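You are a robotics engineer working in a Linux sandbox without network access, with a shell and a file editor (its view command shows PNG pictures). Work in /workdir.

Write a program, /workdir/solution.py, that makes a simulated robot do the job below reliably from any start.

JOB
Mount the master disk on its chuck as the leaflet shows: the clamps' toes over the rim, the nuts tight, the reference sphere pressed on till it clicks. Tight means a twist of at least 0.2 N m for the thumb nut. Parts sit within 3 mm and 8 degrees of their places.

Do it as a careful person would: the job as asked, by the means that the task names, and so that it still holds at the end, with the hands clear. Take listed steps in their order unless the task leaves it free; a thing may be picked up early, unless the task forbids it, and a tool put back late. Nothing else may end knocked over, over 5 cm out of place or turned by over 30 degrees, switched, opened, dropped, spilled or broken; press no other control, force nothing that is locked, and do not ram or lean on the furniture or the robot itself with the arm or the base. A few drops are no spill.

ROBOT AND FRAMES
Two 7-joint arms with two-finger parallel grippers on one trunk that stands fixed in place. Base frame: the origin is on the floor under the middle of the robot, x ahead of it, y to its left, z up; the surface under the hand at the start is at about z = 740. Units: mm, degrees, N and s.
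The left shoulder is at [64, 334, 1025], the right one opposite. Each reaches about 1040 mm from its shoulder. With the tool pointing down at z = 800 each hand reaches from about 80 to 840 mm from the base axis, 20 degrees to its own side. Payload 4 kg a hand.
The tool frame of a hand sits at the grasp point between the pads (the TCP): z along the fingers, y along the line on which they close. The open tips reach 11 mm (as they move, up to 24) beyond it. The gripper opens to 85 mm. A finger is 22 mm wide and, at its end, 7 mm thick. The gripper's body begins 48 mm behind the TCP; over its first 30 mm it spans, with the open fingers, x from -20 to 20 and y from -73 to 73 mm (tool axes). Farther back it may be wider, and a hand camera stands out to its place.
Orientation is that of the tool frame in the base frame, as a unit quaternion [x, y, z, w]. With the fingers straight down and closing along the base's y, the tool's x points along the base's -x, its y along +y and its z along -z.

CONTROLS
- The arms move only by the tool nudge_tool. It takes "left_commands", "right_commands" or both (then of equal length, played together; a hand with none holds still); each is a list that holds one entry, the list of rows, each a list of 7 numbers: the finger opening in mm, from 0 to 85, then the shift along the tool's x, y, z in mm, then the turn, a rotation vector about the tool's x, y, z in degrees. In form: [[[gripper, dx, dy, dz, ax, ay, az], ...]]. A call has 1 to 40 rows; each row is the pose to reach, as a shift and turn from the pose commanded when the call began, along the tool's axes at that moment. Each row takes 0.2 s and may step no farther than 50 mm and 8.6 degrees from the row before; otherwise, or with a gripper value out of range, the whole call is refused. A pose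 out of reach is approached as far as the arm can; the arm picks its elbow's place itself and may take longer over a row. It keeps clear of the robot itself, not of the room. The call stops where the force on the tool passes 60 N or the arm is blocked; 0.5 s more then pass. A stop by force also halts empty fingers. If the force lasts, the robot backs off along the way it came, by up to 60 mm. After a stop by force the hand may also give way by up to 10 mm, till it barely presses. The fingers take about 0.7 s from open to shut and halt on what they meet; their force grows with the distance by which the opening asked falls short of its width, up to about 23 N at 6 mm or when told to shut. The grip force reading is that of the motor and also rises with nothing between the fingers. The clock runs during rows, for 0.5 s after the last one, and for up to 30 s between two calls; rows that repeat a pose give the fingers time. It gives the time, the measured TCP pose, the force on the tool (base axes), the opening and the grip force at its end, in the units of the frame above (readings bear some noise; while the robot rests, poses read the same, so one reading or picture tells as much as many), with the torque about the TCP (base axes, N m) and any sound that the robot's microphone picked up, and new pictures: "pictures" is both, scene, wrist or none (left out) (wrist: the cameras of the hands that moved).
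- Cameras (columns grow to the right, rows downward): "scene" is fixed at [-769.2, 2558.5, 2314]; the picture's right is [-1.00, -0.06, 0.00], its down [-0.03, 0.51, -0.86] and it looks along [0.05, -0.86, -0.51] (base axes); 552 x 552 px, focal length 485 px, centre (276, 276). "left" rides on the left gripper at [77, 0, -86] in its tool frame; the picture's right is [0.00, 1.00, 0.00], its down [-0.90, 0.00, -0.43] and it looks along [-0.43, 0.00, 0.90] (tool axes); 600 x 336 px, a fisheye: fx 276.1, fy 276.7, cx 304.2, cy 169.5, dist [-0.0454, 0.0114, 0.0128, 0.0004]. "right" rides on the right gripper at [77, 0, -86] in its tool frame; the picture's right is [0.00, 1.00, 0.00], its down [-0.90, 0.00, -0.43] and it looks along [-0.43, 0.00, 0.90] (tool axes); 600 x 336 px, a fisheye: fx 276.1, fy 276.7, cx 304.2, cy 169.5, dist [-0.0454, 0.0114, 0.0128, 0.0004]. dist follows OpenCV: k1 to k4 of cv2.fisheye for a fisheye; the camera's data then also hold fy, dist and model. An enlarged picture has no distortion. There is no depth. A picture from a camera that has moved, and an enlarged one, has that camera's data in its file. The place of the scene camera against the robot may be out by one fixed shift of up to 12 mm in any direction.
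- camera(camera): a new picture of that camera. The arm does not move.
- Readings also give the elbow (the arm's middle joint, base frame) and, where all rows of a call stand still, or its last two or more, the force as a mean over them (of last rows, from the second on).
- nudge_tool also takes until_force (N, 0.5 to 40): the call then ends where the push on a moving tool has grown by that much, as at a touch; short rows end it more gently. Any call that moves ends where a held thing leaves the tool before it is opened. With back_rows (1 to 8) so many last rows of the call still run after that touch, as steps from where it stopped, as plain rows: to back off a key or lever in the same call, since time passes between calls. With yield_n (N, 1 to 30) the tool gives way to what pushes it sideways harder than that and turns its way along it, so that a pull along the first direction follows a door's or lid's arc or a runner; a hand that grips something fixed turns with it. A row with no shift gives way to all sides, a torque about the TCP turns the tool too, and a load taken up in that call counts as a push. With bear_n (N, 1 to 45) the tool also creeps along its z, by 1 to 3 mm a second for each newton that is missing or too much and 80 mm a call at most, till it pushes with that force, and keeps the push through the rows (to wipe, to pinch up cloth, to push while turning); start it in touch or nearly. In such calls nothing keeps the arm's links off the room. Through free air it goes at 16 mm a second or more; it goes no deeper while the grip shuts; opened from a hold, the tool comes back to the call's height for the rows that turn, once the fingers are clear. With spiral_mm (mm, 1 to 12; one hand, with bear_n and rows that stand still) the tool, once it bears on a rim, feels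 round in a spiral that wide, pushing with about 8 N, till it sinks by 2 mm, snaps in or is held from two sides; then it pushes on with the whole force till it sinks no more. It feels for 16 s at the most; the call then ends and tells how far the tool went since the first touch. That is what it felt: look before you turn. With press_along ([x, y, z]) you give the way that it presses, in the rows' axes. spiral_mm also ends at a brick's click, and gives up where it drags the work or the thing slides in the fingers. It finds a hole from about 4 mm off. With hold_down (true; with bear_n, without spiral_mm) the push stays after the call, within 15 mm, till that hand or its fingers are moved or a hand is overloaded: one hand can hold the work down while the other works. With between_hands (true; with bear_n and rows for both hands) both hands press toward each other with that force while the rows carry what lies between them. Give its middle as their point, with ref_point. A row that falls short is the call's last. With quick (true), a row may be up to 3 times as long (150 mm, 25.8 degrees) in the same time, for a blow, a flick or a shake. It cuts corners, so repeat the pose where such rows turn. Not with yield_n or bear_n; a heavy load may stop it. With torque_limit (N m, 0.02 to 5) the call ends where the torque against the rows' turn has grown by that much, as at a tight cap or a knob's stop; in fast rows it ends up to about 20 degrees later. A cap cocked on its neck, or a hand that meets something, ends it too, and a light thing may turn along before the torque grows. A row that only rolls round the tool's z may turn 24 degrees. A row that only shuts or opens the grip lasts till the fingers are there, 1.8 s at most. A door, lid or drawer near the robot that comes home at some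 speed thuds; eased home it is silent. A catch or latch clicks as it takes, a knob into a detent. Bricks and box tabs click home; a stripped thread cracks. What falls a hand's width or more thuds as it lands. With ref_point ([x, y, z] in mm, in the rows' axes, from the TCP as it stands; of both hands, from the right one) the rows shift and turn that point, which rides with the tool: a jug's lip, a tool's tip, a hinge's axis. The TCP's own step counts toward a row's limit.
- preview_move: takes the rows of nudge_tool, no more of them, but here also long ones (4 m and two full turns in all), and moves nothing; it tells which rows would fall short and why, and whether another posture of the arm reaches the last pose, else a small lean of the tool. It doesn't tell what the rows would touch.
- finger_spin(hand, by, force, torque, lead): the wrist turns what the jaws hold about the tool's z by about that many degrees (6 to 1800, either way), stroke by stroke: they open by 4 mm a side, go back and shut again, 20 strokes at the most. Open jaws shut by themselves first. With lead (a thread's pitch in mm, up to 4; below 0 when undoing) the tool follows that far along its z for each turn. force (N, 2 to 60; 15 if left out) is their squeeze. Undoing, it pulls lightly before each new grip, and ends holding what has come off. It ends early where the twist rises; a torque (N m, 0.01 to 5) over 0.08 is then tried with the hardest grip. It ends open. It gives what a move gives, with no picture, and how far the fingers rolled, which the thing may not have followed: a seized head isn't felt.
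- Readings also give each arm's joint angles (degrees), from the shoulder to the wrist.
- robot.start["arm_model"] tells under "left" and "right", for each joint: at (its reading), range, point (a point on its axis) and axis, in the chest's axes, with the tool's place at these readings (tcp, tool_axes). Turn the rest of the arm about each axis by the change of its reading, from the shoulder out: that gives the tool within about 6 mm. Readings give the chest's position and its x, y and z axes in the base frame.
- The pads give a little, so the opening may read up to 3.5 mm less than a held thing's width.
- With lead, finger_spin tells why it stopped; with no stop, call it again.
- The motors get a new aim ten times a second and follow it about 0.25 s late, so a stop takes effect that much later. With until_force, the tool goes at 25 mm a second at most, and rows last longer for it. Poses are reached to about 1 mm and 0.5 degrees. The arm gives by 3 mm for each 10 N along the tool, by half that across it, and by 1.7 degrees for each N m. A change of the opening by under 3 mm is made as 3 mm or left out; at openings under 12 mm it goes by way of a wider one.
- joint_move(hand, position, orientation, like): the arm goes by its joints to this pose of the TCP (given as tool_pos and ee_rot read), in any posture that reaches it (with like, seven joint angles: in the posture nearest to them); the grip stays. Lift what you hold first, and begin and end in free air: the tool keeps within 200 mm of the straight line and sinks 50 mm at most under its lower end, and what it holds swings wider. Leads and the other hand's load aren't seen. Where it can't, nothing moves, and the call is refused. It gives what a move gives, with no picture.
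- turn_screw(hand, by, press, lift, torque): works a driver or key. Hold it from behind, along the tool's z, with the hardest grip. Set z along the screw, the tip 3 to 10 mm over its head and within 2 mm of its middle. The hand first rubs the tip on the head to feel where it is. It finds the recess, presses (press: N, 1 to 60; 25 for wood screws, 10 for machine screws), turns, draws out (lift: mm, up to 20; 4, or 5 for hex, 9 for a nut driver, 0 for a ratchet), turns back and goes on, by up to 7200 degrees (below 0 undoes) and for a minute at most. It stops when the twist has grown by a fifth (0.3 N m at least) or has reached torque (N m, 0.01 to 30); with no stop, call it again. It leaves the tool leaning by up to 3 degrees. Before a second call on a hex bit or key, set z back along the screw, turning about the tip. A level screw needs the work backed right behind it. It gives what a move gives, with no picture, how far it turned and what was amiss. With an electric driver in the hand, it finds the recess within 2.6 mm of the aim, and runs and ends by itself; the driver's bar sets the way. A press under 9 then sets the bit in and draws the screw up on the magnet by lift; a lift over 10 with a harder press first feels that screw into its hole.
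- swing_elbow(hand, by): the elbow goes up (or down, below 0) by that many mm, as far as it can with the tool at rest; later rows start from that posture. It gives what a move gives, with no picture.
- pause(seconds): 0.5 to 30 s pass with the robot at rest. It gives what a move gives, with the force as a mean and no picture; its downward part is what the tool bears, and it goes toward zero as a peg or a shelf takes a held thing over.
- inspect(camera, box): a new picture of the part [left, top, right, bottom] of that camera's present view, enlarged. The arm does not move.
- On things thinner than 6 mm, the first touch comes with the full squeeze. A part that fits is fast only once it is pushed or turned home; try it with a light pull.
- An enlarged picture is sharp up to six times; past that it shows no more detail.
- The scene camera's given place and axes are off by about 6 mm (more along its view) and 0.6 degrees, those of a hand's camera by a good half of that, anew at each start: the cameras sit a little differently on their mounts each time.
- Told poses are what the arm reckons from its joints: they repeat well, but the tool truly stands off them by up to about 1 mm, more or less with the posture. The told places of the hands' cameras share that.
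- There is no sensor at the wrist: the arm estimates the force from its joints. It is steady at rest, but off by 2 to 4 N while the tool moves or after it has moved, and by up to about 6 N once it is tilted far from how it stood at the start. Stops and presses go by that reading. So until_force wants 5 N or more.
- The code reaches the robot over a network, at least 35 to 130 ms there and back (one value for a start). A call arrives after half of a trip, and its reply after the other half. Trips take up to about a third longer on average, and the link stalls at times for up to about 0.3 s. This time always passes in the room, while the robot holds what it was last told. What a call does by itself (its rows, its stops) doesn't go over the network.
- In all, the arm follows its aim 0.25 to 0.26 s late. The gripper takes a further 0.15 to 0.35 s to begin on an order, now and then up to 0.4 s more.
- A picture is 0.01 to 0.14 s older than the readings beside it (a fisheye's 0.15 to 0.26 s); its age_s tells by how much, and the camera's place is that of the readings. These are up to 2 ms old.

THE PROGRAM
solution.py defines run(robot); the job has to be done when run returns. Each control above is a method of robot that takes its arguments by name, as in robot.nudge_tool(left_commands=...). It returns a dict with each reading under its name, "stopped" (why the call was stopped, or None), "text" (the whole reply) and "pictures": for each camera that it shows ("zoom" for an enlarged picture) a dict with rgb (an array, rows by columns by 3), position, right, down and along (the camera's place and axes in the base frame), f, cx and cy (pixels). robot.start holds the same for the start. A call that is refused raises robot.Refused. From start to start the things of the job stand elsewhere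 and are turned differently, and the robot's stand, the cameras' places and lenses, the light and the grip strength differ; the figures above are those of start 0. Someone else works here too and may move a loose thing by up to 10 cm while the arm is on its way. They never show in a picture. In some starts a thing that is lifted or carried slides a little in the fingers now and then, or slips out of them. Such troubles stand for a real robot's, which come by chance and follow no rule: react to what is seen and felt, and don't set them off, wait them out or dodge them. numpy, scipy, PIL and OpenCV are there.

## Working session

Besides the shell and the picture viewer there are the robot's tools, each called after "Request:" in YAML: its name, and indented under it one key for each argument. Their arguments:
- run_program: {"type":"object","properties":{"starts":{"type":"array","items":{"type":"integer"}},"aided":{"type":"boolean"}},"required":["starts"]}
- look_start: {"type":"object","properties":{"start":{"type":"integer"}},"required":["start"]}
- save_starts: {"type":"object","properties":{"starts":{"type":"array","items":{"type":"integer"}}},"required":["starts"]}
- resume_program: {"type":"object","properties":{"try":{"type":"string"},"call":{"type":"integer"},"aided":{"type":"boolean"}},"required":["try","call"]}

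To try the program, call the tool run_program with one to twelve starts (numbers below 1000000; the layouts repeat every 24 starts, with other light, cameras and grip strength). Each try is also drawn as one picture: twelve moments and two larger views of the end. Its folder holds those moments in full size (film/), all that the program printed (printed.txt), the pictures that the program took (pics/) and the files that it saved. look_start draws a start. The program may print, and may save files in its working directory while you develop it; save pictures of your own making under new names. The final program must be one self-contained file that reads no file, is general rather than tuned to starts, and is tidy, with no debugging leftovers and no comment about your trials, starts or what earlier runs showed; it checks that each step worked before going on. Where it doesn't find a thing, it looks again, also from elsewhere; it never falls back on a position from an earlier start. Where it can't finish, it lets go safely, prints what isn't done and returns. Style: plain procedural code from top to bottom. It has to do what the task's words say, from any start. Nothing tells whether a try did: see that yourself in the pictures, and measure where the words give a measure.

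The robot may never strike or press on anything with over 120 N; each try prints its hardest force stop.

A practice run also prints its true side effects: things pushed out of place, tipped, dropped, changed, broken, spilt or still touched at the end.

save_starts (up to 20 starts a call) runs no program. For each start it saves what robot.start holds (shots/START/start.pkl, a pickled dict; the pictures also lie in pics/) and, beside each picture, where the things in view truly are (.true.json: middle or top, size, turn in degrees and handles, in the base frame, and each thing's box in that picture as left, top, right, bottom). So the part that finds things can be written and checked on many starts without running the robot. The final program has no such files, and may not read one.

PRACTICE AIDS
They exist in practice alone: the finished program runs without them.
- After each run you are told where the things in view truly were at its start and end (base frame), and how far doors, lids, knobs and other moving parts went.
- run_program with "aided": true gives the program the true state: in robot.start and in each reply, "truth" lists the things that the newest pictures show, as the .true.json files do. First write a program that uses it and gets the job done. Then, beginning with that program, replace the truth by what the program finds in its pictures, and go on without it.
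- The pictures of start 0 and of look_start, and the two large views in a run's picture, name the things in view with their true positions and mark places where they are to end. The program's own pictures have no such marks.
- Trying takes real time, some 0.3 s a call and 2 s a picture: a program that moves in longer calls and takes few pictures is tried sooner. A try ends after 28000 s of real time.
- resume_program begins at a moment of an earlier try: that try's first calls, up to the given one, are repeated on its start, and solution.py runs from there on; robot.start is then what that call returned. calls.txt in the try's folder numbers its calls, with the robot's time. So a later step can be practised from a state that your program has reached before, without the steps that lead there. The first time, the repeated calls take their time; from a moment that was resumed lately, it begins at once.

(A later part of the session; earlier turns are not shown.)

Request:
run_program:
  starts: [24,25,26,27,28,29,32,36,37,38,42,43]
  aided: true

```text
start 24: the program ran to its end; ended at 1943 s after 943 calls; force stops 0; side effects: none; picture: runs/034_start24/film.png
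truly, at the start (base frame, mm): chuck plate middle [731.0, -366.0, 765.0], turned 96.0 degrees; disk rest middle [470.0, -362.0, 752.0], turned 180.0 degrees; disk rest middle [642.0, -192.0, 752.0], turned -172.0 degrees; disk rest middle [602.0, -222.0, 752.0], turned -175.0 degrees; master disk middle [787.0, -154.0, 762.0], turned -88.0 degrees; toe clamp middle [551.0, -429.0, 753.0], turned 175.0 degrees; toe clamp middle [572.0, -347.0, 753.0], turned 171.0 degrees; toe clamp middle [557.0, -622.0, 753.0], turned 25.0 degrees; thumb nut middle [739.0, -619.0, 747.0], turned -13.0 degrees; thumb nut middle [463.0, -540.0, 747.0], turned 152.0 degrees; thumb nut middle [741.0, -569.0, 747.0], turned 70.0 degrees; reference sphere middle [662.0, -568.0, 750.0], turned -178.0 degrees; slotted holder middle [600.0, -50.0, 757.0], turned -90.0 degrees; gold flat middle [648.0, 35.0, 768.0], turned -90.0 degrees; blue lens middle [686.0, 35.0, 768.0], turned -90.0 degrees; slotted holder middle [670.0, -50.0, 757.0], turned -90.0 degrees
truly, at the end (base frame, mm): chuck plate middle [731.0, -366.0, 765.0], turned 96.0 degrees; disk rest middle [705.0, -426.0, 768.0], turned 177.0 degrees; disk rest middle [797.0, -359.0, 768.0], turned 40.0 degrees; disk rest middle [693.0, -313.0, 768.0], turned 177.0 degrees; master disk middle [732.0, -366.0, 787.0], turned -98.0 degrees; toe clamp middle [659.0, -374.0, 769.0], turned -175.0 degrees; toe clamp middle [761.0, -300.0, 769.0], turned 66.0 degrees; toe clamp middle [774.0, -426.0, 769.0], turned -54.0 degrees; thumb nut middle [779.0, -432.0, 790.0], turned 13.0 degrees; thumb nut middle [651.0, -375.0, 790.0], turned -27.0 degrees; thumb nut middle [764.0, -292.0, 790.0], turned 125.0 degrees; reference sphere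 middle [732.0, -366.0, 816.0], turned 140.0 degrees; breadboard middle [705.0, 235.0, 752.0], turned -90.0 degrees; gold flat middle [648.0, 35.0, 768.0], turned -90.0 degrees
  ! 124 pick the part slipped out of the fingers
  ! 164 pick the part slipped out of the fingers
  ! 553 screw_down test
  ! 771 set_down the part slipped out of the fingers
  ! 814 pick the fingers met something above the sphere
  ! 902 press_on test
All parts are mounted.

start 25: the program ran to its end; ended at 1849 s after 891 calls; force stops 0; side effects: none; picture: runs/034_start25/film.png
truly, at the start (base frame, mm): chuck plate middle [598.0, -443.0, 765.0], turned -87.0 degrees; disk rest middle [485.0, -198.0, 752.0], turned -75.0 degrees; disk rest middle [417.0, -294.0, 752.0], turned 115.0 degrees; disk rest middle [405.0, -217.0, 752.0], turned -95.0 degrees; master disk middle [584.0, -226.0, 765.0], turned 85.0 degrees; toe clamp middle [455.0, -629.0, 753.0], turned -32.0 degrees; toe clamp middle [390.0, -389.0, 753.0], turned -106.0 degrees; toe clamp middle [601.0, -587.0, 753.0], turned -127.0 degrees; thumb nut middle [357.0, -559.0, 747.0], turned 107.0 degrees; thumb nut middle [661.0, -668.0, 747.0], turned -15.0 degrees; thumb nut middle [738.0, -652.0, 747.0], turned 74.0 degrees; reference sphere middle [433.0, -463.0, 750.0], turned -63.0 degrees; slotted holder middle [500.0, -100.0, 757.0], turned -90.0 degrees; gold flat middle [548.0, -15.0, 768.0], turned -90.0 degrees; blue lens middle [586.0, -15.0, 768.0], turned -90.0 degrees; slotted holder middle [570.0, -100.0, 757.0], turned -90.0 degrees
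truly, at the end (base frame, mm): chuck plate middle [598.0, -443.0, 765.0], turned -87.0 degrees; disk rest middle [628.0, -385.0, 768.0], turned -106.0 degrees; disk rest middle [533.0, -447.0, 768.0], turned 92.0 degrees; disk rest middle [634.0, -498.0, 768.0], turned -39.0 degrees; master disk middle [599.0, -443.0, 787.0], turned 64.0 degrees; toe clamp middle [558.0, -383.0, 769.0], turned 123.0 degrees; toe clamp middle [566.0, -508.0, 769.0], turned -116.0 degrees; toe clamp middle [671.0, -439.0, 769.0], turned 4.0 degrees; thumb nut middle [679.0, -439.0, 790.0], turned -62.0 degrees; thumb nut middle [562.0, -516.0, 790.0], turned 164.0 degrees; thumb nut middle [553.0, -376.0, 790.0], turned 115.0 degrees; reference sphere middle [599.0, -443.0, 816.0], turned -154.0 degrees; breadboard middle [605.0, 185.0, 752.0], turned -90.0 degrees; gold flat middle [548.0, -15.0, 768.0], turned -90.0 degrees; blue lens middle [586.0, -15.0, 768.0], turned -90.0 degrees
  ! 71 bring_over the part slipped out of the fingers
  ! 500 screw_down test
  ! 785 pick the part slipped out of the fingers
  ! 851 press_on test
All parts are mounted.

start 26: the program ran to its end; ended at 1797 s after 841 calls; force stops 0; side effects: none; picture: runs/034_start26/film.png
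truly, at the start (base frame, mm): chuck plate middle [659.0, -351.0, 765.0], turned -90.0 degrees; disk rest middle [539.0, -187.0, 752.0], turned 163.0 degrees; disk rest middle [493.0, -394.0, 752.0], turned -116.0 degrees; disk rest middle [435.0, -223.0, 752.0], turned -111.0 degrees; master disk middle [736.0, -156.0, 763.0], turned 169.0 degrees; toe clamp middle [583.0, -494.0, 753.0], turned -77.0 degrees; toe clamp middle [431.0, -393.0, 753.0], turned 140.0 degrees; toe clamp middle [843.0, -651.0, 753.0], turned -29.0 degrees; thumb nut middle [571.0, -552.0, 747.0], turned 154.0 degrees; thumb nut middle [508.0, -525.0, 747.0], turned 7.0 degrees; thumb nut middle [485.0, -686.0, 747.0], turned -168.0 degrees; reference sphere middle [456.0, -450.0, 750.0], turned 151.0 degrees; slotted holder middle [550.0, -50.0, 757.0], turned -90.0 degrees; gold flat middle [598.0, 35.0, 768.0], turned -90.0 degrees; slotted holder middle [620.0, -50.0, 757.0], turned -90.0 degrees; blue lens middle [636.0, 35.0, 768.0], turned -90.0 degrees
truly, at the end (base frame, mm): chuck plate middle [659.0, -352.0, 765.0], turned -90.0 degrees; disk rest middle [692.0, -295.0, 768.0], turned 157.0 degrees; disk rest middle [594.0, -352.0, 768.0], turned -113.0 degrees; disk rest middle [692.0, -408.0, 768.0], turned -128.0 degrees; master disk middle [660.0, -351.0, 787.0], turned 158.0 degrees; toe clamp middle [623.0, -289.0, 769.0], turned 120.0 degrees; toe clamp middle [731.0, -351.0, 769.0], turned 0.0 degrees; toe clamp middle [623.0, -414.0, 769.0], turned -119.0 degrees; thumb nut middle [618.0, -282.0, 790.0], turned -18.0 degrees; thumb nut middle [740.0, -352.0, 790.0], turned -170.0 degrees; thumb nut middle [618.0, -422.0, 790.0], turned -167.0 degrees; reference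 sphere middle [660.0, -351.0, 816.0], turned 51.0 degrees; breadboard middle [655.0, 235.0, 752.0], turned -90.0 degrees; gold flat middle [598.0, 35.0, 768.0], turned -90.0 degrees; blue lens middle [636.0, 35.0, 768.0], turned -90.0 degrees
  ! 405 screw_down test
  ! 552 pick the part slipped out of the fingers
  ! 800 press_on test
All parts are mounted.

start 27: the program ran to its end; ended at 1648 s after 755 calls; force stops 0; side effects: none; picture: runs/034_start27/film.png
truly, at the start (base frame, mm): chuck plate middle [601.0, -420.0, 765.0], turned -83.0 degrees; disk rest middle [406.0, -212.0, 752.0], turned 179.0 degrees; disk rest middle [328.0, -304.0, 752.0], turned 79.0 degrees; disk rest middle [445.0, -403.0, 752.0], turned -102.0 degrees; master disk middle [526.0, -218.0, 765.0], turned -89.0 degrees; toe clamp middle [421.0, -570.0, 753.0], turned -53.0 degrees; toe clamp middle [743.0, -418.0, 753.0], turned 104.0 degrees; toe clamp middle [625.0, -645.0, 753.0], turned 8.0 degrees; thumb nut middle [420.0, -467.0, 747.0], turned -52.0 degrees; thumb nut middle [657.0, -598.0, 747.0], turned -36.0 degrees; thumb nut middle [557.0, -609.0, 747.0], turned -138.0 degrees; reference sphere middle [361.0, -537.0, 750.0], turned -47.0 degrees; gold flat middle [548.0, -15.0, 768.0], turned -90.0 degrees; blue lens middle [586.0, -15.0, 768.0], turned -90.0 degrees; white screen middle [624.0, -15.0, 768.0], turned -90.0 degrees; green mirror middle [662.0, -15.0, 768.0], turned -90.0 degrees
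truly, at the end (base frame, mm): chuck plate middle [601.0, -420.0, 765.0], turned -83.0 degrees; disk rest middle [537.0, -428.0, 768.0], turned 143.0 degrees; disk rest middle [628.0, -360.0, 768.0], turned 68.0 degrees; disk rest middle [641.0, -473.0, 768.0], turned -95.0 degrees; master disk middle [602.0, -420.0, 787.0], turned -108.0 degrees; toe clamp middle [573.0, -487.0, 769.0], turned -113.0 degrees; toe clamp middle [674.0, -411.0, 769.0], turned 6.0 degrees; toe clamp middle [559.0, -362.0, 769.0], turned 127.0 degrees; thumb nut middle [682.0, -411.0, 790.0], turned 125.0 degrees; thumb nut middle [553.0, -355.0, 790.0], turned 143.0 degrees; thumb nut middle [569.0, -494.0, 790.0], turned 36.0 degrees; reference sphere middle [602.0, -420.0, 816.0], turned 85.0 degrees; breadboard middle [605.0, 185.0, 752.0], turned -90.0 degrees; gold flat middle [548.0, -15.0, 768.0], turned -90.0 degrees; blue lens middle [586.0, -15.0, 768.0], turned -90.0 degrees
  ! 432 screw_down test
All parts are mounted.

start 28: the program ran to its end; ended at 1617 s after 716 calls; force stops 0; side effects: none; picture: runs/034_start28/film.png
truly, at the start (base frame, mm): chuck plate middle [674.0, -412.0, 765.0], turned -82.0 degrees; disk rest middle [518.0, -185.0, 752.0], turned 46.0 degrees; disk rest middle [472.0, -257.0, 752.0], turned -103.0 degrees; disk rest middle [570.0, -238.0, 752.0], turned 94.0 degrees; master disk middle [715.0, -174.0, 765.0], turned 176.0 degrees; toe clamp middle [445.0, -366.0, 753.0], turned 157.0 degrees; toe clamp middle [526.0, -281.0, 753.0], turned -76.0 degrees; toe clamp middle [689.0, -602.0, 753.0], turned 144.0 degrees; thumb nut middle [549.0, -614.0, 747.0], turned -124.0 degrees; thumb nut middle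 [661.0, -676.0, 747.0], turned -75.0 degrees; thumb nut middle [409.0, -603.0, 747.0], turned -43.0 degrees; reference sphere middle [407.0, -488.0, 750.0], turned 122.0 degrees; slotted holder middle [550.0, -50.0, 757.0], turned -90.0 degrees; gold flat middle [598.0, 35.0, 768.0], turned -90.0 degrees; blue lens middle [636.0, 35.0, 768.0], turned -90.0 degrees; slotted holder middle [620.0, -50.0, 757.0], turned -90.0 degrees
truly, at the end (base frame, mm): chuck plate middle [674.0, -412.0, 765.0], turned -82.0 degrees; disk rest middle [699.0, -351.0, 768.0], turned 35.0 degrees; disk rest middle [714.0, -464.0, 768.0], turned -124.0 degrees; disk rest middle [609.0, -420.0, 768.0], turned 90.0 degrees; master disk middle [675.0, -412.0, 787.0], turned 159.0 degrees; toe clamp middle [646.0, -479.0, 769.0], turned -113.0 degrees; toe clamp middle [746.0, -402.0, 769.0], turned 7.0 degrees; toe clamp middle [630.0, -354.0, 769.0], turned 128.0 degrees; thumb nut middle [625.0, -348.0, 790.0], turned 81.0 degrees; thumb nut middle [643.0, -487.0, 790.0], turned 105.0 degrees; thumb nut middle [754.0, -401.0, 790.0], turned 149.0 degrees; reference sphere middle [675.0, -412.0, 816.0], turned 109.0 degrees; breadboard middle [655.0, 235.0, 752.0], turned -90.0 degrees; gold flat middle [598.0, 35.0, 768.0], turned -90.0 degrees; blue lens middle [636.0, 35.0, 768.0], turned -90.0 degrees
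  ! 375 screw_down test
All parts are mounted.

start 29: the program ran to its end; ended at 1699 s after 789 calls; force stops 0; side effects: none; picture: runs/034_start29/film.png
truly, at the start (base frame, mm): chuck plate middle [617.0, -385.0, 765.0], turned -82.0 degrees; disk rest middle [429.0, -220.0, 752.0], turned -73.0 degrees; disk rest middle [407.0, -296.0, 752.0], turned -47.0 degrees; disk rest middle [416.0, -125.0, 752.0], turned 132.0 degrees; master disk middle [556.0, -187.0, 765.0], turned 88.0 degrees; toe clamp middle [592.0, -572.0, 753.0], turned 161.0 degrees; toe clamp middle [811.0, -653.0, 753.0], turned -101.0 degrees; toe clamp middle [530.0, -571.0, 753.0], turned -73.0 degrees; thumb nut middle [406.0, -549.0, 747.0], turned -66.0 degrees; thumb nut middle [709.0, -575.0, 747.0], turned 1.0 degrees; thumb nut middle [459.0, -453.0, 747.0], turned -124.0 degrees; reference sphere middle [527.0, -638.0, 750.0], turned -117.0 degrees; slotted holder middle [500.0, -50.0, 757.0], turned -90.0 degrees; gold flat middle [548.0, 35.0, 768.0], turned -90.0 degrees; slotted holder middle [570.0, -50.0, 757.0], turned -90.0 degrees; blue lens middle [586.0, 35.0, 768.0], turned -90.0 degrees
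truly, at the end (base frame, mm): chuck plate middle [617.0, -385.0, 765.0], turned -82.0 degrees; disk rest middle [552.0, -395.0, 768.0], turned -91.0 degrees; disk rest middle [658.0, -437.0, 768.0], turned -71.0 degrees; disk rest middle [641.0, -324.0, 768.0], turned 108.0 degrees; master disk middle [619.0, -385.0, 787.0], turned 72.0 degrees; toe clamp middle [590.0, -453.0, 769.0], turned -112.0 degrees; toe clamp middle [689.0, -375.0, 769.0], turned 9.0 degrees; toe clamp middle [572.0, -328.0, 769.0], turned 128.0 degrees; thumb nut middle [697.0, -373.0, 790.0], turned 129.0 degrees; thumb nut middle [587.0, -460.0, 790.0], turned 168.0 degrees; thumb nut middle [567.0, -322.0, 790.0], turned 57.0 degrees; reference sphere middle [619.0, -385.0, 816.0], turned 64.0 degrees; breadboard middle [605.0, 235.0, 752.0], turned -90.0 degrees; gold flat middle [548.0, 35.0, 768.0], turned -90.0 degrees; blue lens middle [586.0, 35.0, 768.0], turned -90.0 degrees; white screen middle [624.0, 35.0, 768.0], turned -90.0 degrees
  ! 97 pick the fingers didn't close on the rest
  ! 531 screw_down test
All parts are mounted.

start 32: the program ran to its end; ended at 1720 s after 792 calls; force stops 0; side effects: none; picture: runs/034_start32/film.png
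truly, at the start (base frame, mm): chuck plate middle [666.0, -357.0, 765.0], turned -88.0 degrees; disk rest middle [456.0, -348.0, 752.0], turned -75.0 degrees; disk rest middle [451.0, -246.0, 752.0], turned 100.0 degrees; disk rest middle [509.0, -536.0, 752.0], turned -60.0 degrees; master disk middle [672.0, -166.0, 765.0], turned -5.0 degrees; toe clamp middle [706.0, -558.0, 753.0], turned -10.0 degrees; toe clamp middle [567.0, -568.0, 753.0], turned -77.0 degrees; toe clamp middle [701.0, -509.0, 753.0], turned 88.0 degrees; thumb nut middle [509.0, -414.0, 747.0], turned 122.0 degrees; thumb nut middle [476.0, -642.0, 747.0], turned -58.0 degrees; thumb nut middle [749.0, -604.0, 747.0], turned 11.0 degrees; reference sphere middle [695.0, -696.0, 750.0], turned -132.0 degrees; slotted holder middle [550.0, -50.0, 757.0], turned -90.0 degrees; gold flat middle [598.0, 35.0, 768.0], turned -90.0 degrees; slotted holder middle [620.0, -50.0, 757.0], turned -90.0 degrees; blue lens middle [636.0, 35.0, 768.0], turned -90.0 degrees
truly, at the end (base frame, mm): chuck plate middle [666.0, -357.0, 765.0], turned -88.0 degrees; disk rest middle [701.0, -412.0, 768.0], turned -77.0 degrees; disk rest middle [697.0, -299.0, 768.0], turned 93.0 degrees; disk rest middle [601.0, -359.0, 768.0], turned -42.0 degrees; master disk middle [668.0, -357.0, 787.0], turned -17.0 degrees; toe clamp middle [628.0, -296.0, 769.0], turned 122.0 degrees; toe clamp middle [739.0, -355.0, 769.0], turned 2.0 degrees; toe clamp middle [632.0, -420.0, 769.0], turned -118.0 degrees; thumb nut middle [623.0, -288.0, 790.0], turned -63.0 degrees; thumb nut middle [747.0, -354.0, 790.0], turned 143.0 degrees; thumb nut middle [628.0, -429.0, 790.0], turned -136.0 degrees; reference sphere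 middle [668.0, -357.0, 816.0], turned 65.0 degrees; breadboard middle [655.0, 235.0, 752.0], turned -90.0 degrees; gold flat middle [598.0, 35.0, 768.0], turned -90.0 degrees; blue lens middle [636.0, 35.0, 768.0], turned -90.0 degrees
  ! 421 screw_down test
  ! 547 bring_over the part slipped out of the fingers
  ! 743 press_on test
All parts are mounted.

start 36: the program ran to its end; ended at 1627 s after 744 calls; force stops 0; side effects: none; picture: runs/034_start36/film.png
truly, at the start (base frame, mm): chuck plate middle [597.0, -465.0, 765.0], turned -1.0 degrees; disk rest middle [340.0, -383.0, 752.0], turned -85.0 degrees; disk rest middle [419.0, -355.0, 752.0], turned 70.0 degrees; disk rest middle [640.0, -157.0, 752.0], turned -150.0 degrees; master disk middle [505.0, -206.0, 765.0], turned 106.0 degrees; toe clamp middle [410.0, -658.0, 753.0], turned -7.0 degrees; toe clamp middle [669.0, -646.0, 753.0], turned 163.0 degrees; toe clamp middle [444.0, -441.0, 753.0], turned -106.0 degrees; thumb nut middle [565.0, -693.0, 747.0], turned -169.0 degrees; thumb nut middle [615.0, -707.0, 747.0], turned 49.0 degrees; thumb nut middle [731.0, -455.0, 747.0], turned 20.0 degrees; reference sphere middle [591.0, -621.0, 750.0], turned -19.0 degrees; slotted holder middle [500.0, -50.0, 757.0], turned -90.0 degrees; gold flat middle [548.0, 35.0, 768.0], turned -90.0 degrees; slotted holder middle [570.0, -50.0, 757.0], turned -90.0 degrees; blue lens middle [586.0, 35.0, 768.0], turned -90.0 degrees
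truly, at the end (base frame, mm): chuck plate middle [597.0, -465.0, 765.0], turned -2.0 degrees; disk rest middle [655.0, -434.0, 768.0], turned -91.0 degrees; disk rest middle [595.0, -530.0, 768.0], turned 53.0 degrees; disk rest middle [541.0, -431.0, 768.0], turned -171.0 degrees; master disk middle [598.0, -466.0, 787.0], turned 81.0 degrees; toe clamp middle [658.0, -503.0, 769.0], turned -32.0 degrees; toe clamp middle [599.0, -392.0, 769.0], turned 88.0 degrees; toe clamp middle [533.0, -499.0, 769.0], turned -151.0 degrees; thumb nut middle [526.0, -504.0, 790.0], turned 9.0 degrees; thumb nut middle [599.0, -384.0, 790.0], turned -116.0 degrees; thumb nut middle [666.0, -508.0, 790.0], turned -169.0 degrees; reference sphere middle [598.0, -466.0, 816.0], turned 46.0 degrees; breadboard middle [605.0, 235.0, 752.0], turned -90.0 degrees; gold flat middle [548.0, 35.0, 768.0], turned -90.0 degrees; blue lens middle [586.0, 35.0, 768.0], turned -90.0 degrees; white screen middle [624.0, 35.0, 768.0], turned -90.0 degrees
  ! 398 screw_down test
  ! 704 press_on test
All parts are mounted.

start 37: the program ran to its end; ended at 1468 s after 687 calls; force stops 0; side effects: none; picture: runs/034_start37/film.png
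truly, at the start (base frame, mm): chuck plate middle [585.0, -384.0, 765.0], turned -90.0 degrees; disk rest middle [403.0, -148.0, 752.0], turned -103.0 degrees; disk rest middle [392.0, -236.0, 752.0], turned 177.0 degrees; disk rest middle [408.0, -452.0, 752.0], turned 140.0 degrees; master disk middle [576.0, -202.0, 765.0], turned 89.0 degrees; toe clamp middle [438.0, -617.0, 753.0], turned -85.0 degrees; toe clamp middle [722.0, -317.0, 753.0], turned 110.0 degrees; toe clamp middle [713.0, -558.0, 753.0], turned -31.0 degrees; thumb nut middle [631.0, -693.0, 747.0], turned 108.0 degrees; thumb nut middle [531.0, -592.0, 747.0], turned 137.0 degrees; thumb nut middle [617.0, -544.0, 747.0], turned 57.0 degrees; reference sphere middle [512.0, -529.0, 750.0], turned -94.0 degrees; slotted holder middle [570.0, -50.0, 757.0], turned -90.0 degrees; slotted holder middle [500.0, -50.0, 757.0], turned -90.0 degrees; gold flat middle [548.0, 35.0, 768.0], turned -90.0 degrees; blue lens middle [586.0, 35.0, 768.0], turned -90.0 degrees
truly, at the end (base frame, mm): chuck plate middle [585.0, -384.0, 765.0], turned -90.0 degrees; disk rest middle [618.0, -327.0, 768.0], turned -130.0 degrees; disk rest middle [520.0, -384.0, 768.0], turned 161.0 degrees; disk rest middle [619.0, -441.0, 768.0], turned 150.0 degrees; master disk middle [586.0, -384.0, 787.0], turned 74.0 degrees; toe clamp middle [549.0, -322.0, 769.0], turned 120.0 degrees; toe clamp middle [657.0, -383.0, 769.0], turned 1.0 degrees; toe clamp middle [549.0, -447.0, 769.0], turned -120.0 degrees; thumb nut middle [545.0, -455.0, 790.0], turned -69.0 degrees; thumb nut middle [544.0, -314.0, 790.0], turned -23.0 degrees; thumb nut middle [666.0, -384.0, 790.0], turned -125.0 degrees; reference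 sphere middle [586.0, -384.0, 816.0], turned 63.0 degrees; breadboard middle [605.0, 235.0, 752.0], turned -90.0 degrees; gold flat middle [548.0, 35.0, 768.0], turned -90.0 degrees; blue lens middle [586.0, 35.0, 768.0], turned -90.0 degrees; white screen middle [624.0, 35.0, 768.0], turned -90.0 degrees
  ! 380 screw_down test
All parts are mounted.

start 38: the program ran to its end; ended at 1565 s after 745 calls; force stops 0; side effects: none; picture: runs/034_start38/film.png
truly, at the start (base frame, mm): chuck plate middle [668.0, -444.0, 765.0], turned -75.0 degrees; disk rest middle [498.0, -152.0, 752.0], turned 100.0 degrees; disk rest middle [519.0, -238.0, 752.0], turned 16.0 degrees; disk rest middle [442.0, -365.0, 752.0], turned -68.0 degrees; master disk middle [629.0, -223.0, 765.0], turned 172.0 degrees; toe clamp middle [499.0, -602.0, 753.0], turned -84.0 degrees; toe clamp middle [503.0, -356.0, 753.0], turned 51.0 degrees; toe clamp middle [608.0, -643.0, 753.0], turned 0.0 degrees; thumb nut middle [646.0, -789.0, 747.0], turned -98.0 degrees; thumb nut middle [458.0, -675.0, 747.0], turned -18.0 degrees; thumb nut middle [756.0, -717.0, 747.0], turned -143.0 degrees; reference sphere middle [534.0, -683.0, 750.0], turned 133.0 degrees; slotted holder middle [550.0, -100.0, 757.0], turned -90.0 degrees; gold flat middle [598.0, -15.0, 768.0], turned -90.0 degrees; blue lens middle [636.0, -15.0, 768.0], turned -90.0 degrees; slotted holder middle [620.0, -100.0, 757.0], turned -90.0 degrees
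truly, at the end (base frame, mm): chuck plate middle [668.0, -444.0, 765.0], turned -75.0 degrees; disk rest middle [685.0, -381.0, 768.0], turned 70.0 degrees; disk rest middle [605.0, -461.0, 768.0], turned 8.0 degrees; disk rest middle [715.0, -490.0, 768.0], turned -77.0 degrees; master disk middle [670.0, -444.0, 787.0], turned 151.0 degrees; toe clamp middle [617.0, -393.0, 769.0], turned 135.0 degrees; toe clamp middle [650.0, -514.0, 769.0], turned -105.0 degrees; toe clamp middle [738.0, -426.0, 769.0], turned 15.0 degrees; thumb nut middle [648.0, -523.0, 790.0], turned 113.0 degrees; thumb nut middle [746.0, -423.0, 790.0], turned 173.0 degrees; thumb nut middle [611.0, -387.0, 790.0], turned 64.0 degrees; reference sphere middle [670.0, -444.0, 816.0], turned 72.0 degrees; breadboard middle [655.0, 185.0, 752.0], turned -90.0 degrees; gold flat middle [598.0, -15.0, 768.0], turned -90.0 degrees
  ! 413 screw_down test
  ! 704 press_on test
All parts are mounted.

start 42: the program ran to its end; ended at 1572 s after 730 calls; force stops 0; side effects: none; picture: runs/034_start42/film.png
truly, at the start (base frame, mm): chuck plate middle [605.0, -378.0, 765.0], turned -91.0 degrees; disk rest middle [303.0, -205.0, 752.0], turned -144.0 degrees; disk rest middle [430.0, -185.0, 752.0], turned 87.0 degrees; disk rest middle [584.0, -559.0, 752.0], turned 78.0 degrees; master disk middle [629.0, -170.0, 765.0], turned -11.0 degrees; toe clamp middle [523.0, -656.0, 753.0], turned 24.0 degrees; toe clamp middle [389.0, -372.0, 753.0], turned -80.0 degrees; toe clamp middle [481.0, -242.0, 753.0], turned -150.0 degrees; thumb nut middle [448.0, -546.0, 747.0], turned 88.0 degrees; thumb nut middle [650.0, -543.0, 747.0], turned -43.0 degrees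; thumb nut middle [606.0, -641.0, 747.0], turned 131.0 degrees; reference sphere middle [387.0, -567.0, 750.0], turned -21.0 degrees; slotted holder middle [500.0, -50.0, 757.0], turned -90.0 degrees; gold flat middle [548.0, 35.0, 768.0], turned -90.0 degrees; slotted holder middle [570.0, -50.0, 757.0], turned -90.0 degrees; blue lens middle [586.0, 35.0, 768.0], turned -90.0 degrees
truly, at the end (base frame, mm): chuck plate middle [605.0, -378.0, 765.0], turned -91.0 degrees; disk rest middle [639.0, -322.0, 768.0], turned -168.0 degrees; disk rest middle [637.0, -436.0, 768.0], turned 52.0 degrees; disk rest middle [540.0, -377.0, 768.0], turned 94.0 degrees; master disk middle [606.0, -379.0, 787.0], turned -25.0 degrees; toe clamp middle [678.0, -380.0, 769.0], turned -2.0 degrees; toe clamp middle [570.0, -314.0, 769.0], turned 119.0 degrees; toe clamp middle [568.0, -440.0, 769.0], turned -121.0 degrees; thumb nut middle [566.0, -307.0, 790.0], turned -68.0 degrees; thumb nut middle [686.0, -380.0, 790.0], turned 135.0 degrees; thumb nut middle [563.0, -448.0, 790.0], turned -47.0 degrees; reference sphere middle [606.0, -379.0, 816.0], turned 60.0 degrees; breadboard middle [605.0, 235.0, 752.0], turned -90.0 degrees; gold flat middle [548.0, 35.0, 768.0], turned -90.0 degrees; blue lens middle [586.0, 35.0, 768.0], turned -90.0 degrees; white screen middle [624.0, 35.0, 768.0], turned -90.0 degrees
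  ! 473 screw_down test
All parts are mounted.

start 43: the program ran to its end; ended at 1704 s after 766 calls; force stops 0; side effects: none; picture: runs/034_start43/film.png
truly, at the start (base frame, mm): chuck plate middle [585.0, -388.0, 765.0], turned -108.0 degrees; disk rest middle [742.0, -411.0, 752.0], turned -168.0 degrees; disk rest middle [522.0, -159.0, 752.0], turned 126.0 degrees; disk rest middle [391.0, -426.0, 752.0], turned 158.0 degrees; master disk middle [412.0, -182.0, 757.0], turned 91.0 degrees; toe clamp middle [733.0, -616.0, 753.0], turned 85.0 degrees; toe clamp middle [466.0, -672.0, 753.0], turned -77.0 degrees; toe clamp middle [548.0, -708.0, 753.0], turned 175.0 degrees; thumb nut middle [544.0, -572.0, 747.0], turned 29.0 degrees; thumb nut middle [640.0, -563.0, 747.0], turned 9.0 degrees; thumb nut middle [685.0, -664.0, 747.0], turned -37.0 degrees; reference sphere middle [525.0, -631.0, 750.0], turned -54.0 degrees; slotted holder middle [500.0, -50.0, 757.0], turned -90.0 degrees; gold flat middle [548.0, 35.0, 768.0], turned -90.0 degrees; slotted holder middle [570.0, -50.0, 757.0], turned -90.0 degrees; blue lens middle [586.0, 35.0, 768.0], turned -90.0 degrees
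truly, at the end (base frame, mm): chuck plate middle [585.0, -389.0, 765.0], turned -108.0 degrees; disk rest middle [634.0, -345.0, 768.0], turned -150.0 degrees; disk rest middle [522.0, -368.0, 768.0], turned 114.0 degrees; disk rest middle [598.0, -453.0, 768.0], turned 164.0 degrees; master disk middle [585.0, -387.0, 787.0], turned 60.0 degrees; toe clamp middle [654.0, -411.0, 769.0], turned -18.0 degrees; toe clamp middle [531.0, -437.0, 769.0], turned -139.0 degrees; toe clamp middle [570.0, -317.0, 769.0], turned 101.0 degrees; thumb nut middle [568.0, -309.0, 790.0], turned -145.0 degrees; thumb nut middle [662.0, -414.0, 790.0], turned -166.0 degrees; thumb nut middle [524.0, -443.0, 790.0], turned 153.0 degrees; reference sphere middle [585.0, -387.0, 816.0], turned 87.0 degrees; breadboard middle [605.0, 235.0, 752.0], turned -90.0 degrees; gold flat middle [548.0, 35.0, 768.0], turned -90.0 degrees; blue lens middle [586.0, 35.0, 768.0], turned -90.0 degrees; white screen middle [624.0, 35.0, 768.0], turned -90.0 degrees
  ! 401 screw_down test
  ! 726 press_on test
All parts are mounted.
```

```bash
cd /workdir && for s in 24 25 26 27 28 29 32 36 37 38 42 43; do echo "== $s"; grep -E "strokes|further|push home|pull False|seated (disk|sphere)|grip force|plate again|heard" runs/034_start$s/log.txt | cut -c1-170 | grep -v "plate again"; done | cut -c1-150
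```

```text
== 24
 v 31 seated disk inf [-0.22, 0.08, 7.98] [0.15, -0.07, 0.0] 0.1 call 152 t 243.2
 v 41 seated disk inf [-0.25, -0.0, 8.03] [0.14, -0.07, 0.0] 0.1 call 192 t 300.7
 v 45 seated disk 0.06 [-0.13, -0.12, -0.06] [-0.29, -0.03, -0.0] 0.94 call 218 t 337.2
  pull False 11.5
 strokes 384! 402s 2032! 2051s 2326! 2328s! 2347s 2400! 2419s 2437s 2437.44 True [-14.6, 63.9, -12.4, 40.1, 5.3, 68.4, 37.4]
 further 0.43
 strokes 2252! 2259s! 2269s! 2287s 2306s 2305.67 True [-1.2, 60.0, -3.6, 47.4, -3.9, 65.6, 41.5]
 strokes 790! 809s 2183! 2202s 2316! 2320s! 2339s 2358s 2357.61 True [-8.6, 49.7, -8.2, 70.1, 7.0, 60.5, 32.6]
  # 771 nudge_tool row 7 : the held thing left the tool {'heard': 'thud'} pos [523.7, -561.0, 874.6] F [0.4, -0.8, 0.4] gap 0.0
 v 89 seated sphere inf [0.01, 0.01, 6.97] [-0.02, 0.01, 0.0] 0.11 call 799 t 1660.8
 v 100 seated sphere inf [-0.01, 0.0, 6.52] [0.01, -0.01, -0.0] 0.09 call 844 t 1748.2
 v 116 seated sphere 1.69 [0.05, -0.11, 1.69] [-0.03, 0.1, 0.0] 0.92 call 930 t 1920.0
 push home
  # 935 nudge_tool  {'heard': 'snap'} pos [733.0, -366.0, 857.7] F [-3.9, -0.7, 21.4] gap 0.0
 v 117 seated sphere 0.16 [0.08, -0.15, 0.16] [0.16, 0.07, 0.0] 0.92 call 941 t 1937.2
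grip force 25.6 joints [-45.9, 2.0, -27.5, 24.4, -65.1, 29.8, -157.6] [49.3, 79.2, 63.5, 113.7, 33.2, 90.9, 124.2]
== 25
 v 44 seated disk 0.16 [0.33, -0.15, -0.16] [-0.11, 0.26, 0.0] 0.88 call 201 t 303.6
 strokes 1704! 1720s! 1739s 2188! 2207s 2209! 2228s 2230! 2236s! 2255s 2254.55 True [-13.1, 54.3, -6.9, 59.8, 5.9, 66.3, 33.8]
 further 3.45
 strokes 1125! 1144s 1196! 1215s 1566! 1585s 2266! 2270s! 2278s! 2296s 2315s 2314.84 True [-21.5, 41.4, -26.0, 93.0, 21.9, 50.6, 19.4]
 strokes 2185! 2186s! 2188s! 2206s 2216s! 2215.54 True [-31.3, 43.9, -18.9, 84.9, 16.6, 53.4, 33.9]
 v 95 seated sphere inf [-0.0, -0.0, 0.53] [-0.01, 0.01, -0.0] 0.06 call 814 t 1717.3
 v 108 seated sphere 1.58 [-0.04, -0.07, 1.58] [0.03, 0.05, 0.0] 0.83 call 879 t 1830.5
 push home
  # 884 nudge_tool row 20 : the force on the tool changed by as much as was asked {'heard': 'snap'} pos [599.4, -443.1, 858.5] F [-2.1, 1.2, 4.7] gap 
 v 109 seated sphere 0.09 [-0.02, -0.07, 0.09] [0.15, -0.11, 0.0] 0.83 call 889 t 1845.3
grip force 29.5 joints [-62.6, 2.0, -41.4, 32.2, -62.5, 22.5, -158.0] [54.3, 71.8, 84.3, 127.5, 35.3, 91.3, 103.8]
== 26
 v 25 seated disk 0.1 [0.35, 0.06, -0.1] [-0.17, 0.21, 0.0] 0.92 call 136 t 209.9
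 strokes 2179! 2181s! 2181s! 2187s! 2190s! 2190.27 True [-4.6, 63.1, -8.8, 40.6, 7.9, 76.7, 50.4]
 further 5.9
 strokes 2152! 2170s 2204! 2211s! 2216s! 2223s! 2222.66 True [-2.6, 46.5, -13.8, 78.0, 12.0, 57.0, 41.1]
 strokes 2176! 2177s! 2196s 2198! 2216s 2235s 2234.55 True [-16.2, 46.5, -12.4, 77.6, 10.7, 56.7, 29.6]
 v 95 seated sphere 1.2 [-0.1, -0.07, 1.2] [-0.17, -0.29, -0.0] 0.89 call 828 t 1776.2
 push home
  # 833 nudge_tool  {'heard': 'snap'} pos [661.1, -351.7, 857.8] F [-6.8, -0.8, 24.2] gap 0.0
 v 96 seated sphere 0.26 [-0.03, -0.1, 0.26] [0.14, -0.27, -0.0] 0.95 call 839 t 1792.4
grip force 45.0 joints [-57.2, 2.2, -51.2, 35.7, -63.2, 15.2, -157.7] [45.1, 79.3, 61.8, 120.4, 50.6, 106.3, 109.7]
== 27
 v 25 seated disk 0.34 [0.29, 0.06, -0.34] [-0.21, 0.16, 0.0] 0.86 call 133 t 204.4
 strokes 1053! 1067s! 1086s 2173! 2192s 2215! 2215s! 2216s! 2219s! 2219.37 True [-14.0, 55.1, -15.1, 59.2, 13.4, 67.4, 45.4]
 further 3.16
 strokes 1278! 1298s 1392! 1411s 1600! 1619s 2163! 2182s 2337! 2352s! 2370s! 2386s! 2385.73 True [-9.3, 38.7, -9.7, 93.6, 7.7, 48.3, 34.2]
 strokes 598! 617s 1891! 1910s 2185! 2187s! 2192s! 2210s 2229s 2229.02 True [-20.9, 42.7, -5.7, 84.4, 5.4, 53.3, 32.8]
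  # 747 nudge_tool row 16 : the force on the tool changed by as much as was asked {'heard': 'snap'} pos [602.7, -419.0, 821.3] F [0.5, -0.1, 2.9] gap 
 v 71 seated sphere 0.17 [-0.11, -0.01, 0.17] [0.09, -0.29, -0.0] 0.88 call 753 t 1644.1
grip force 42.6 joints [-51.2, 2.2, -30.7, 36.5, -66.7, 11.1, -157.8] [43.0, 77.0, 64.1, 139.9, 22.2, 85.7, 101.9]
== 28
 v 25 seated disk 0.14 [0.45, -0.21, -0.14] [-0.18, 0.2, 0.0] 0.89 call 137 t 221.8
 strokes 2195! 2200s! 2207s! 2225s 2244s 2243.88 True [-8.5, 67.0, -10.6, 31.6, 9.6, 81.8, 34.2]
 further 5.6
 strokes 2307! 2326s 2342! 2360s! 2379s 2398s 2398.1 True [-12.3, 47.8, -19.7, 76.6, 17.0, 58.4, 25.4]
 strokes 2225! 2234s! 2253s 2378! 2396s 2415s 2414.76 True [-18.6, 50.8, -6.7, 67.5, 5.6, 61.8, 34.2]
 push home
  # 708 nudge_tool  {'heard': 'snap'} pos [676.7, -412.6, 858.2] F [-5.2, 1.5, 25.0] gap 0.0
 v 69 seated sphere 0.09 [-0.07, -0.08, 0.09] [-0.08, -0.22, -0.0] 0.84 call 714 t 1612.5
grip force 25.9 joints [-49.3, 2.2, -29.9, 28.8, -62.0, 25.1, -157.3] [38.3, 76.0, 62.4, 119.4, 25.7, 84.4, 104.8]
== 29
 v 35 seated disk 0.17 [0.4, 0.74, -0.17] [-0.17, 0.18, 0.0] 0.89 call 177 t 269.8
 strokes 783! 802s 1538! 1557s 2179! 2183s! 2185s! 2204s 2207s! 2207.01 True [-8.8, 56.4, -12.1, 55.9, 11.0, 68.8, 47.4]
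 further 0.25
 strokes 2317! 2323s! 2332s! 2350s 2368s! 2367.92 True [-5.3, 40.0, -10.1, 90.9, 8.5, 49.6, 31.8]
 strokes 246! 265s 750! 769s 849! 868s 2180! 2187s! 2188s! 2206s 2224s 2224.06 True [-18.6, 43.6, -7.3, 82.7, 5.6, 53.7, 33.7]
  # 781 nudge_tool row 16 : the force on the tool changed by as much as was asked {'heard': 'snap'} pos [619.2, -383.9, 820.9] F [0.0, -1.4, 4.4] gap 
 v 82 seated sphere 0.05 [-0.13, -0.04, 0.05] [0.03, -0.12, -0.0] 0.89 call 787 t 1694.3
grip force 44.8 joints [-57.6, 2.3, -51.6, 33.6, -45.5, -9.8, -158.4] [40.2, 76.5, 58.9, 125.4, 38.8, 88.3, 92.2]
== 32
 v 26 seated disk 0.1 [0.26, -0.14, -0.1] [-0.19, 0.18, 0.0] 0.91 call 144 t 239.7
 strokes 2178! 2190s! 2208s! 2226s 2245s 2244.88 True [1.8, 63.8, 13.7, 38.6, -12.6, 78.2, 42.0]
 further 3.41
 strokes 2197! 2215s 2336! 2354s! 2373s 2392s 2391.68 True [6.8, 45.6, 5.1, 77.8, -4.4, 56.8, 40.3]
 strokes 2171! 2189s! 2197s! 2215s 2233s 2233.42 True [3.2, 54.5, 23.0, 62.2, -12.7, 74.4, 44.1]
 v 88 seated sphere 1.25 [0.02, -0.14, 1.25] [0.19, 0.27, 0.0] 0.93 call 779 t 1699.7
 push home
  # 784 nudge_tool  {'heard': 'snap'} pos [668.1, -356.9, 857.8] F [-4.3, -0.6, 27.1] gap 0.0
 v 89 seated sphere 0.15 [-0.09, -0.13, 0.15] [0.11, -0.07, 0.0] 0.91 call 790 t 1715.7
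grip force 21.7 joints [-43.0, 3.9, -6.8, 21.6, -76.3, 41.2, -153.2] [74.6, 87.9, 103.0, 117.5, 6.7, 94.7, 115.8]
== 36
 v 25 seated disk 0.1 [0.58, 0.33, -0.1] [-0.17, 0.16, -0.0] 0.9 call 138 t 224.1
 strokes 1431! 1450s 2180! 2194s! 2208s! 2223s! 2242s 2241.5 True [-18.4, 54.5, -4.7, 59.2, 4.4, 66.4, 34.9]
 further 3.61
 strokes 995! 1014s 2249! 2250s! 2252s! 2271s 2290s 2289.58 True [-9.2, 43.5, -5.5, 83.0, 4.4, 53.5, 34.4]
 strokes 1510! 1529s 1708! 1726s 2183! 2202s 2213! 2226s! 2239s! 2254s! 2253.81 True [-24.3, 38.9, -6.0, 92.8, 5.3, 48.9, 36.7]
 v 73 seated sphere 1.0 [-0.02, -0.12, 1.0] [-0.06, -0.13, -0.0] 0.93 call 732 t 1606.8
 push home
  # 737 nudge_tool row 20 : the force on the tool changed by as much as was asked {'heard': 'snap'} pos [599.4, -464.8, 858.3] F [-0.6, -1.8, 4.0] gap
 v 74 seated sphere 0.12 [-0.07, -0.16, 0.12] [0.07, -0.09, -0.0] 0.95 call 742 t 1623.1
grip force 24.5 joints [-55.4, 2.5, -42.7, 39.7, -67.5, 12.4, -158.9] [47.5, 78.1, 62.9, 136.9, 31.3, 85.6, 96.4]
== 37
 v 25 seated disk 0.22 [0.27, -0.42, -0.22] [-0.14, 0.2, 0.0] 0.91 call 136 t 201.6
 strokes 2167! 2180s! 2188s! 2207s 2219s! 2219.06 True [-9.7, 51.7, -9.2, 65.7, 7.8, 63.1, 39.1]
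 further 5.62
 strokes 2303! 2311s! 2311s! 2314s! 2332s 2332.43 True [-4.6, 37.9, -10.0, 95.5, 8.5, 47.2, 29.8]
 strokes 2183! 2195s! 2201s! 2210s! 2220s! 2220.12 True [-20.8, 39.4, -9.9, 92.1, 8.0, 49.0, 40.2]
  # 679 nudge_tool row 15 : the force on the tool changed by as much as was asked {'heard': 'snap'} pos [586.9, -383.6, 821.2] F [-1.9, -2.1, -0.7] ga
 v 68 seated sphere 0.04 [-0.07, -0.06, 0.04] [0.01, -0.1, -0.0] 0.92 call 685 t 1464.1
grip force 38.7 joints [-40.5, 2.3, -47.5, 29.4, -47.3, 20.5, -158.1] [44.4, 78.2, 60.9, 126.1, 44.8, 92.5, 94.2]
== 38
 v 25 seated disk 0.07 [0.56, -0.02, -0.07] [-0.09, 0.28, 0.0] 0.92 call 134 t 207.2
 strokes 1851! 1870s 2192! 2200s! 2210s! 2221s! 2234s! 2234.12 True [-9.4, 66.2, -6.4, 33.2, 5.9, 81.1, 41.5]
 further 3.27
 strokes 1694! 1713s 2255! 2256s! 2256s! 2261s! 2266s! 2266.42 True [-12.8, 45.5, -12.4, 79.9, 11.0, 55.8, 42.7]
 strokes 2185! 2186s! 2186s! 2186s! 2188s! 2188.2 True [-13.6, 57.4, 2.0, 52.9, 6.3, 75.9, 49.2]
 v 76 seated sphere 1.53 [-0.13, -0.07, 1.53] [-0.03, -0.12, -0.0] 0.87 call 732 t 1543.3
 push home
  # 737 nudge_tool  {'heard': 'snap'} pos [670.0, -444.0, 857.7] F [-5.7, 1.7, 26.4] gap 0.0
 v 77 seated sphere 0.05 [-0.1, -0.08, 0.05] [-0.13, -0.14, -0.0] 0.9 call 743 t 1560.1
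grip force 37.7 joints [-46.6, 2.4, -41.2, 24.0, -68.1, 28.0, -158.1] [58.9, 77.5, 71.5, 119.1, 38.1, 87.5, 116.0]
== 42
 v 25 seated disk 0.22 [0.44, -0.28, -0.22] [-0.23, 0.04, 0.0] 0.93 call 136 t 209.6
 strokes 586! 605s 2189! 2207s 2229! 2230s! 2249s 2268s 2267.63 True [-7.7, 54.3, -7.0, 59.5, 6.2, 66.4, 33.9]
 further 0.47
 strokes 2255! 2273s! 2274s! 2293s 2312s 2311.79 True [-1.7, 40.0, -6.7, 90.5, 5.6, 50.0, 32.8]
 strokes 2235! 2251s! 2264s! 2282s 2301s 2300.52 True [-17.6, 40.5, -7.0, 89.1, 5.7, 50.0, 33.1]
  # 722 nudge_tool row 15 : the force on the tool changed by as much as was asked {'heard': 'snap'} pos [607.7, -377.8, 821.7] F [-0.1, 3.6, 3.6] gap 
 v 72 seated sphere 0.12 [-0.1, -0.09, 0.12] [-0.09, -0.38, -0.0] 0.96 call 728 t 1567.4
grip force 36.6 joints [-59.5, 2.2, -31.9, 55.7, -63.5, 11.2, -157.1] [48.4, 80.3, 63.2, 139.0, 24.0, 88.7, 101.4]
== 43
 v 25 seated disk 0.22 [-1.16, 1.37, -0.22] [-0.17, 0.22, -0.0] 0.9 call 137 t 214.0
 strokes 2204! 2223s! 2241s 2263! 2281s 2300s 2299.53 True [-13.5, 51.8, -12.0, 65.8, 10.9, 63.4, 30.4]
 further 5.67
 strokes 2383! 2387s! 2393s! 2412s 2430s 2430.45 True [-5.6, 40.4, -12.6, 90.5, 10.7, 50.1, 28.9]
 strokes 2180! 2198s! 2216s 2330! 2349s 2368s 2367.74 True [-18.7, 37.0, -7.1, 96.7, 5.4, 47.0, 33.1]
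 v 79 seated sphere 1.52 [-0.11, -0.07, 1.52] [0.06, -0.08, -0.0] 0.85 call 754 t 1684.4
 push home
  # 759 nudge_tool row 20 : the force on the tool changed by as much as was asked {'heard': 'snap'} pos [585.2, -386.7, 859.0] F [-2.0, -0.2, 3.9] gap
 v 80 seated sphere 0.14 [0.03, -0.08, -0.14] [0.24, -0.03, 0.0] 0.88 call 764 t 1699.7
grip force 23.9 joints [-53.0, 2.1, -38.9, 38.0, -58.7, 21.8, -157.9] [41.5, 77.8, 58.0, 126.3, 27.3, 85.4, 97.7]
```

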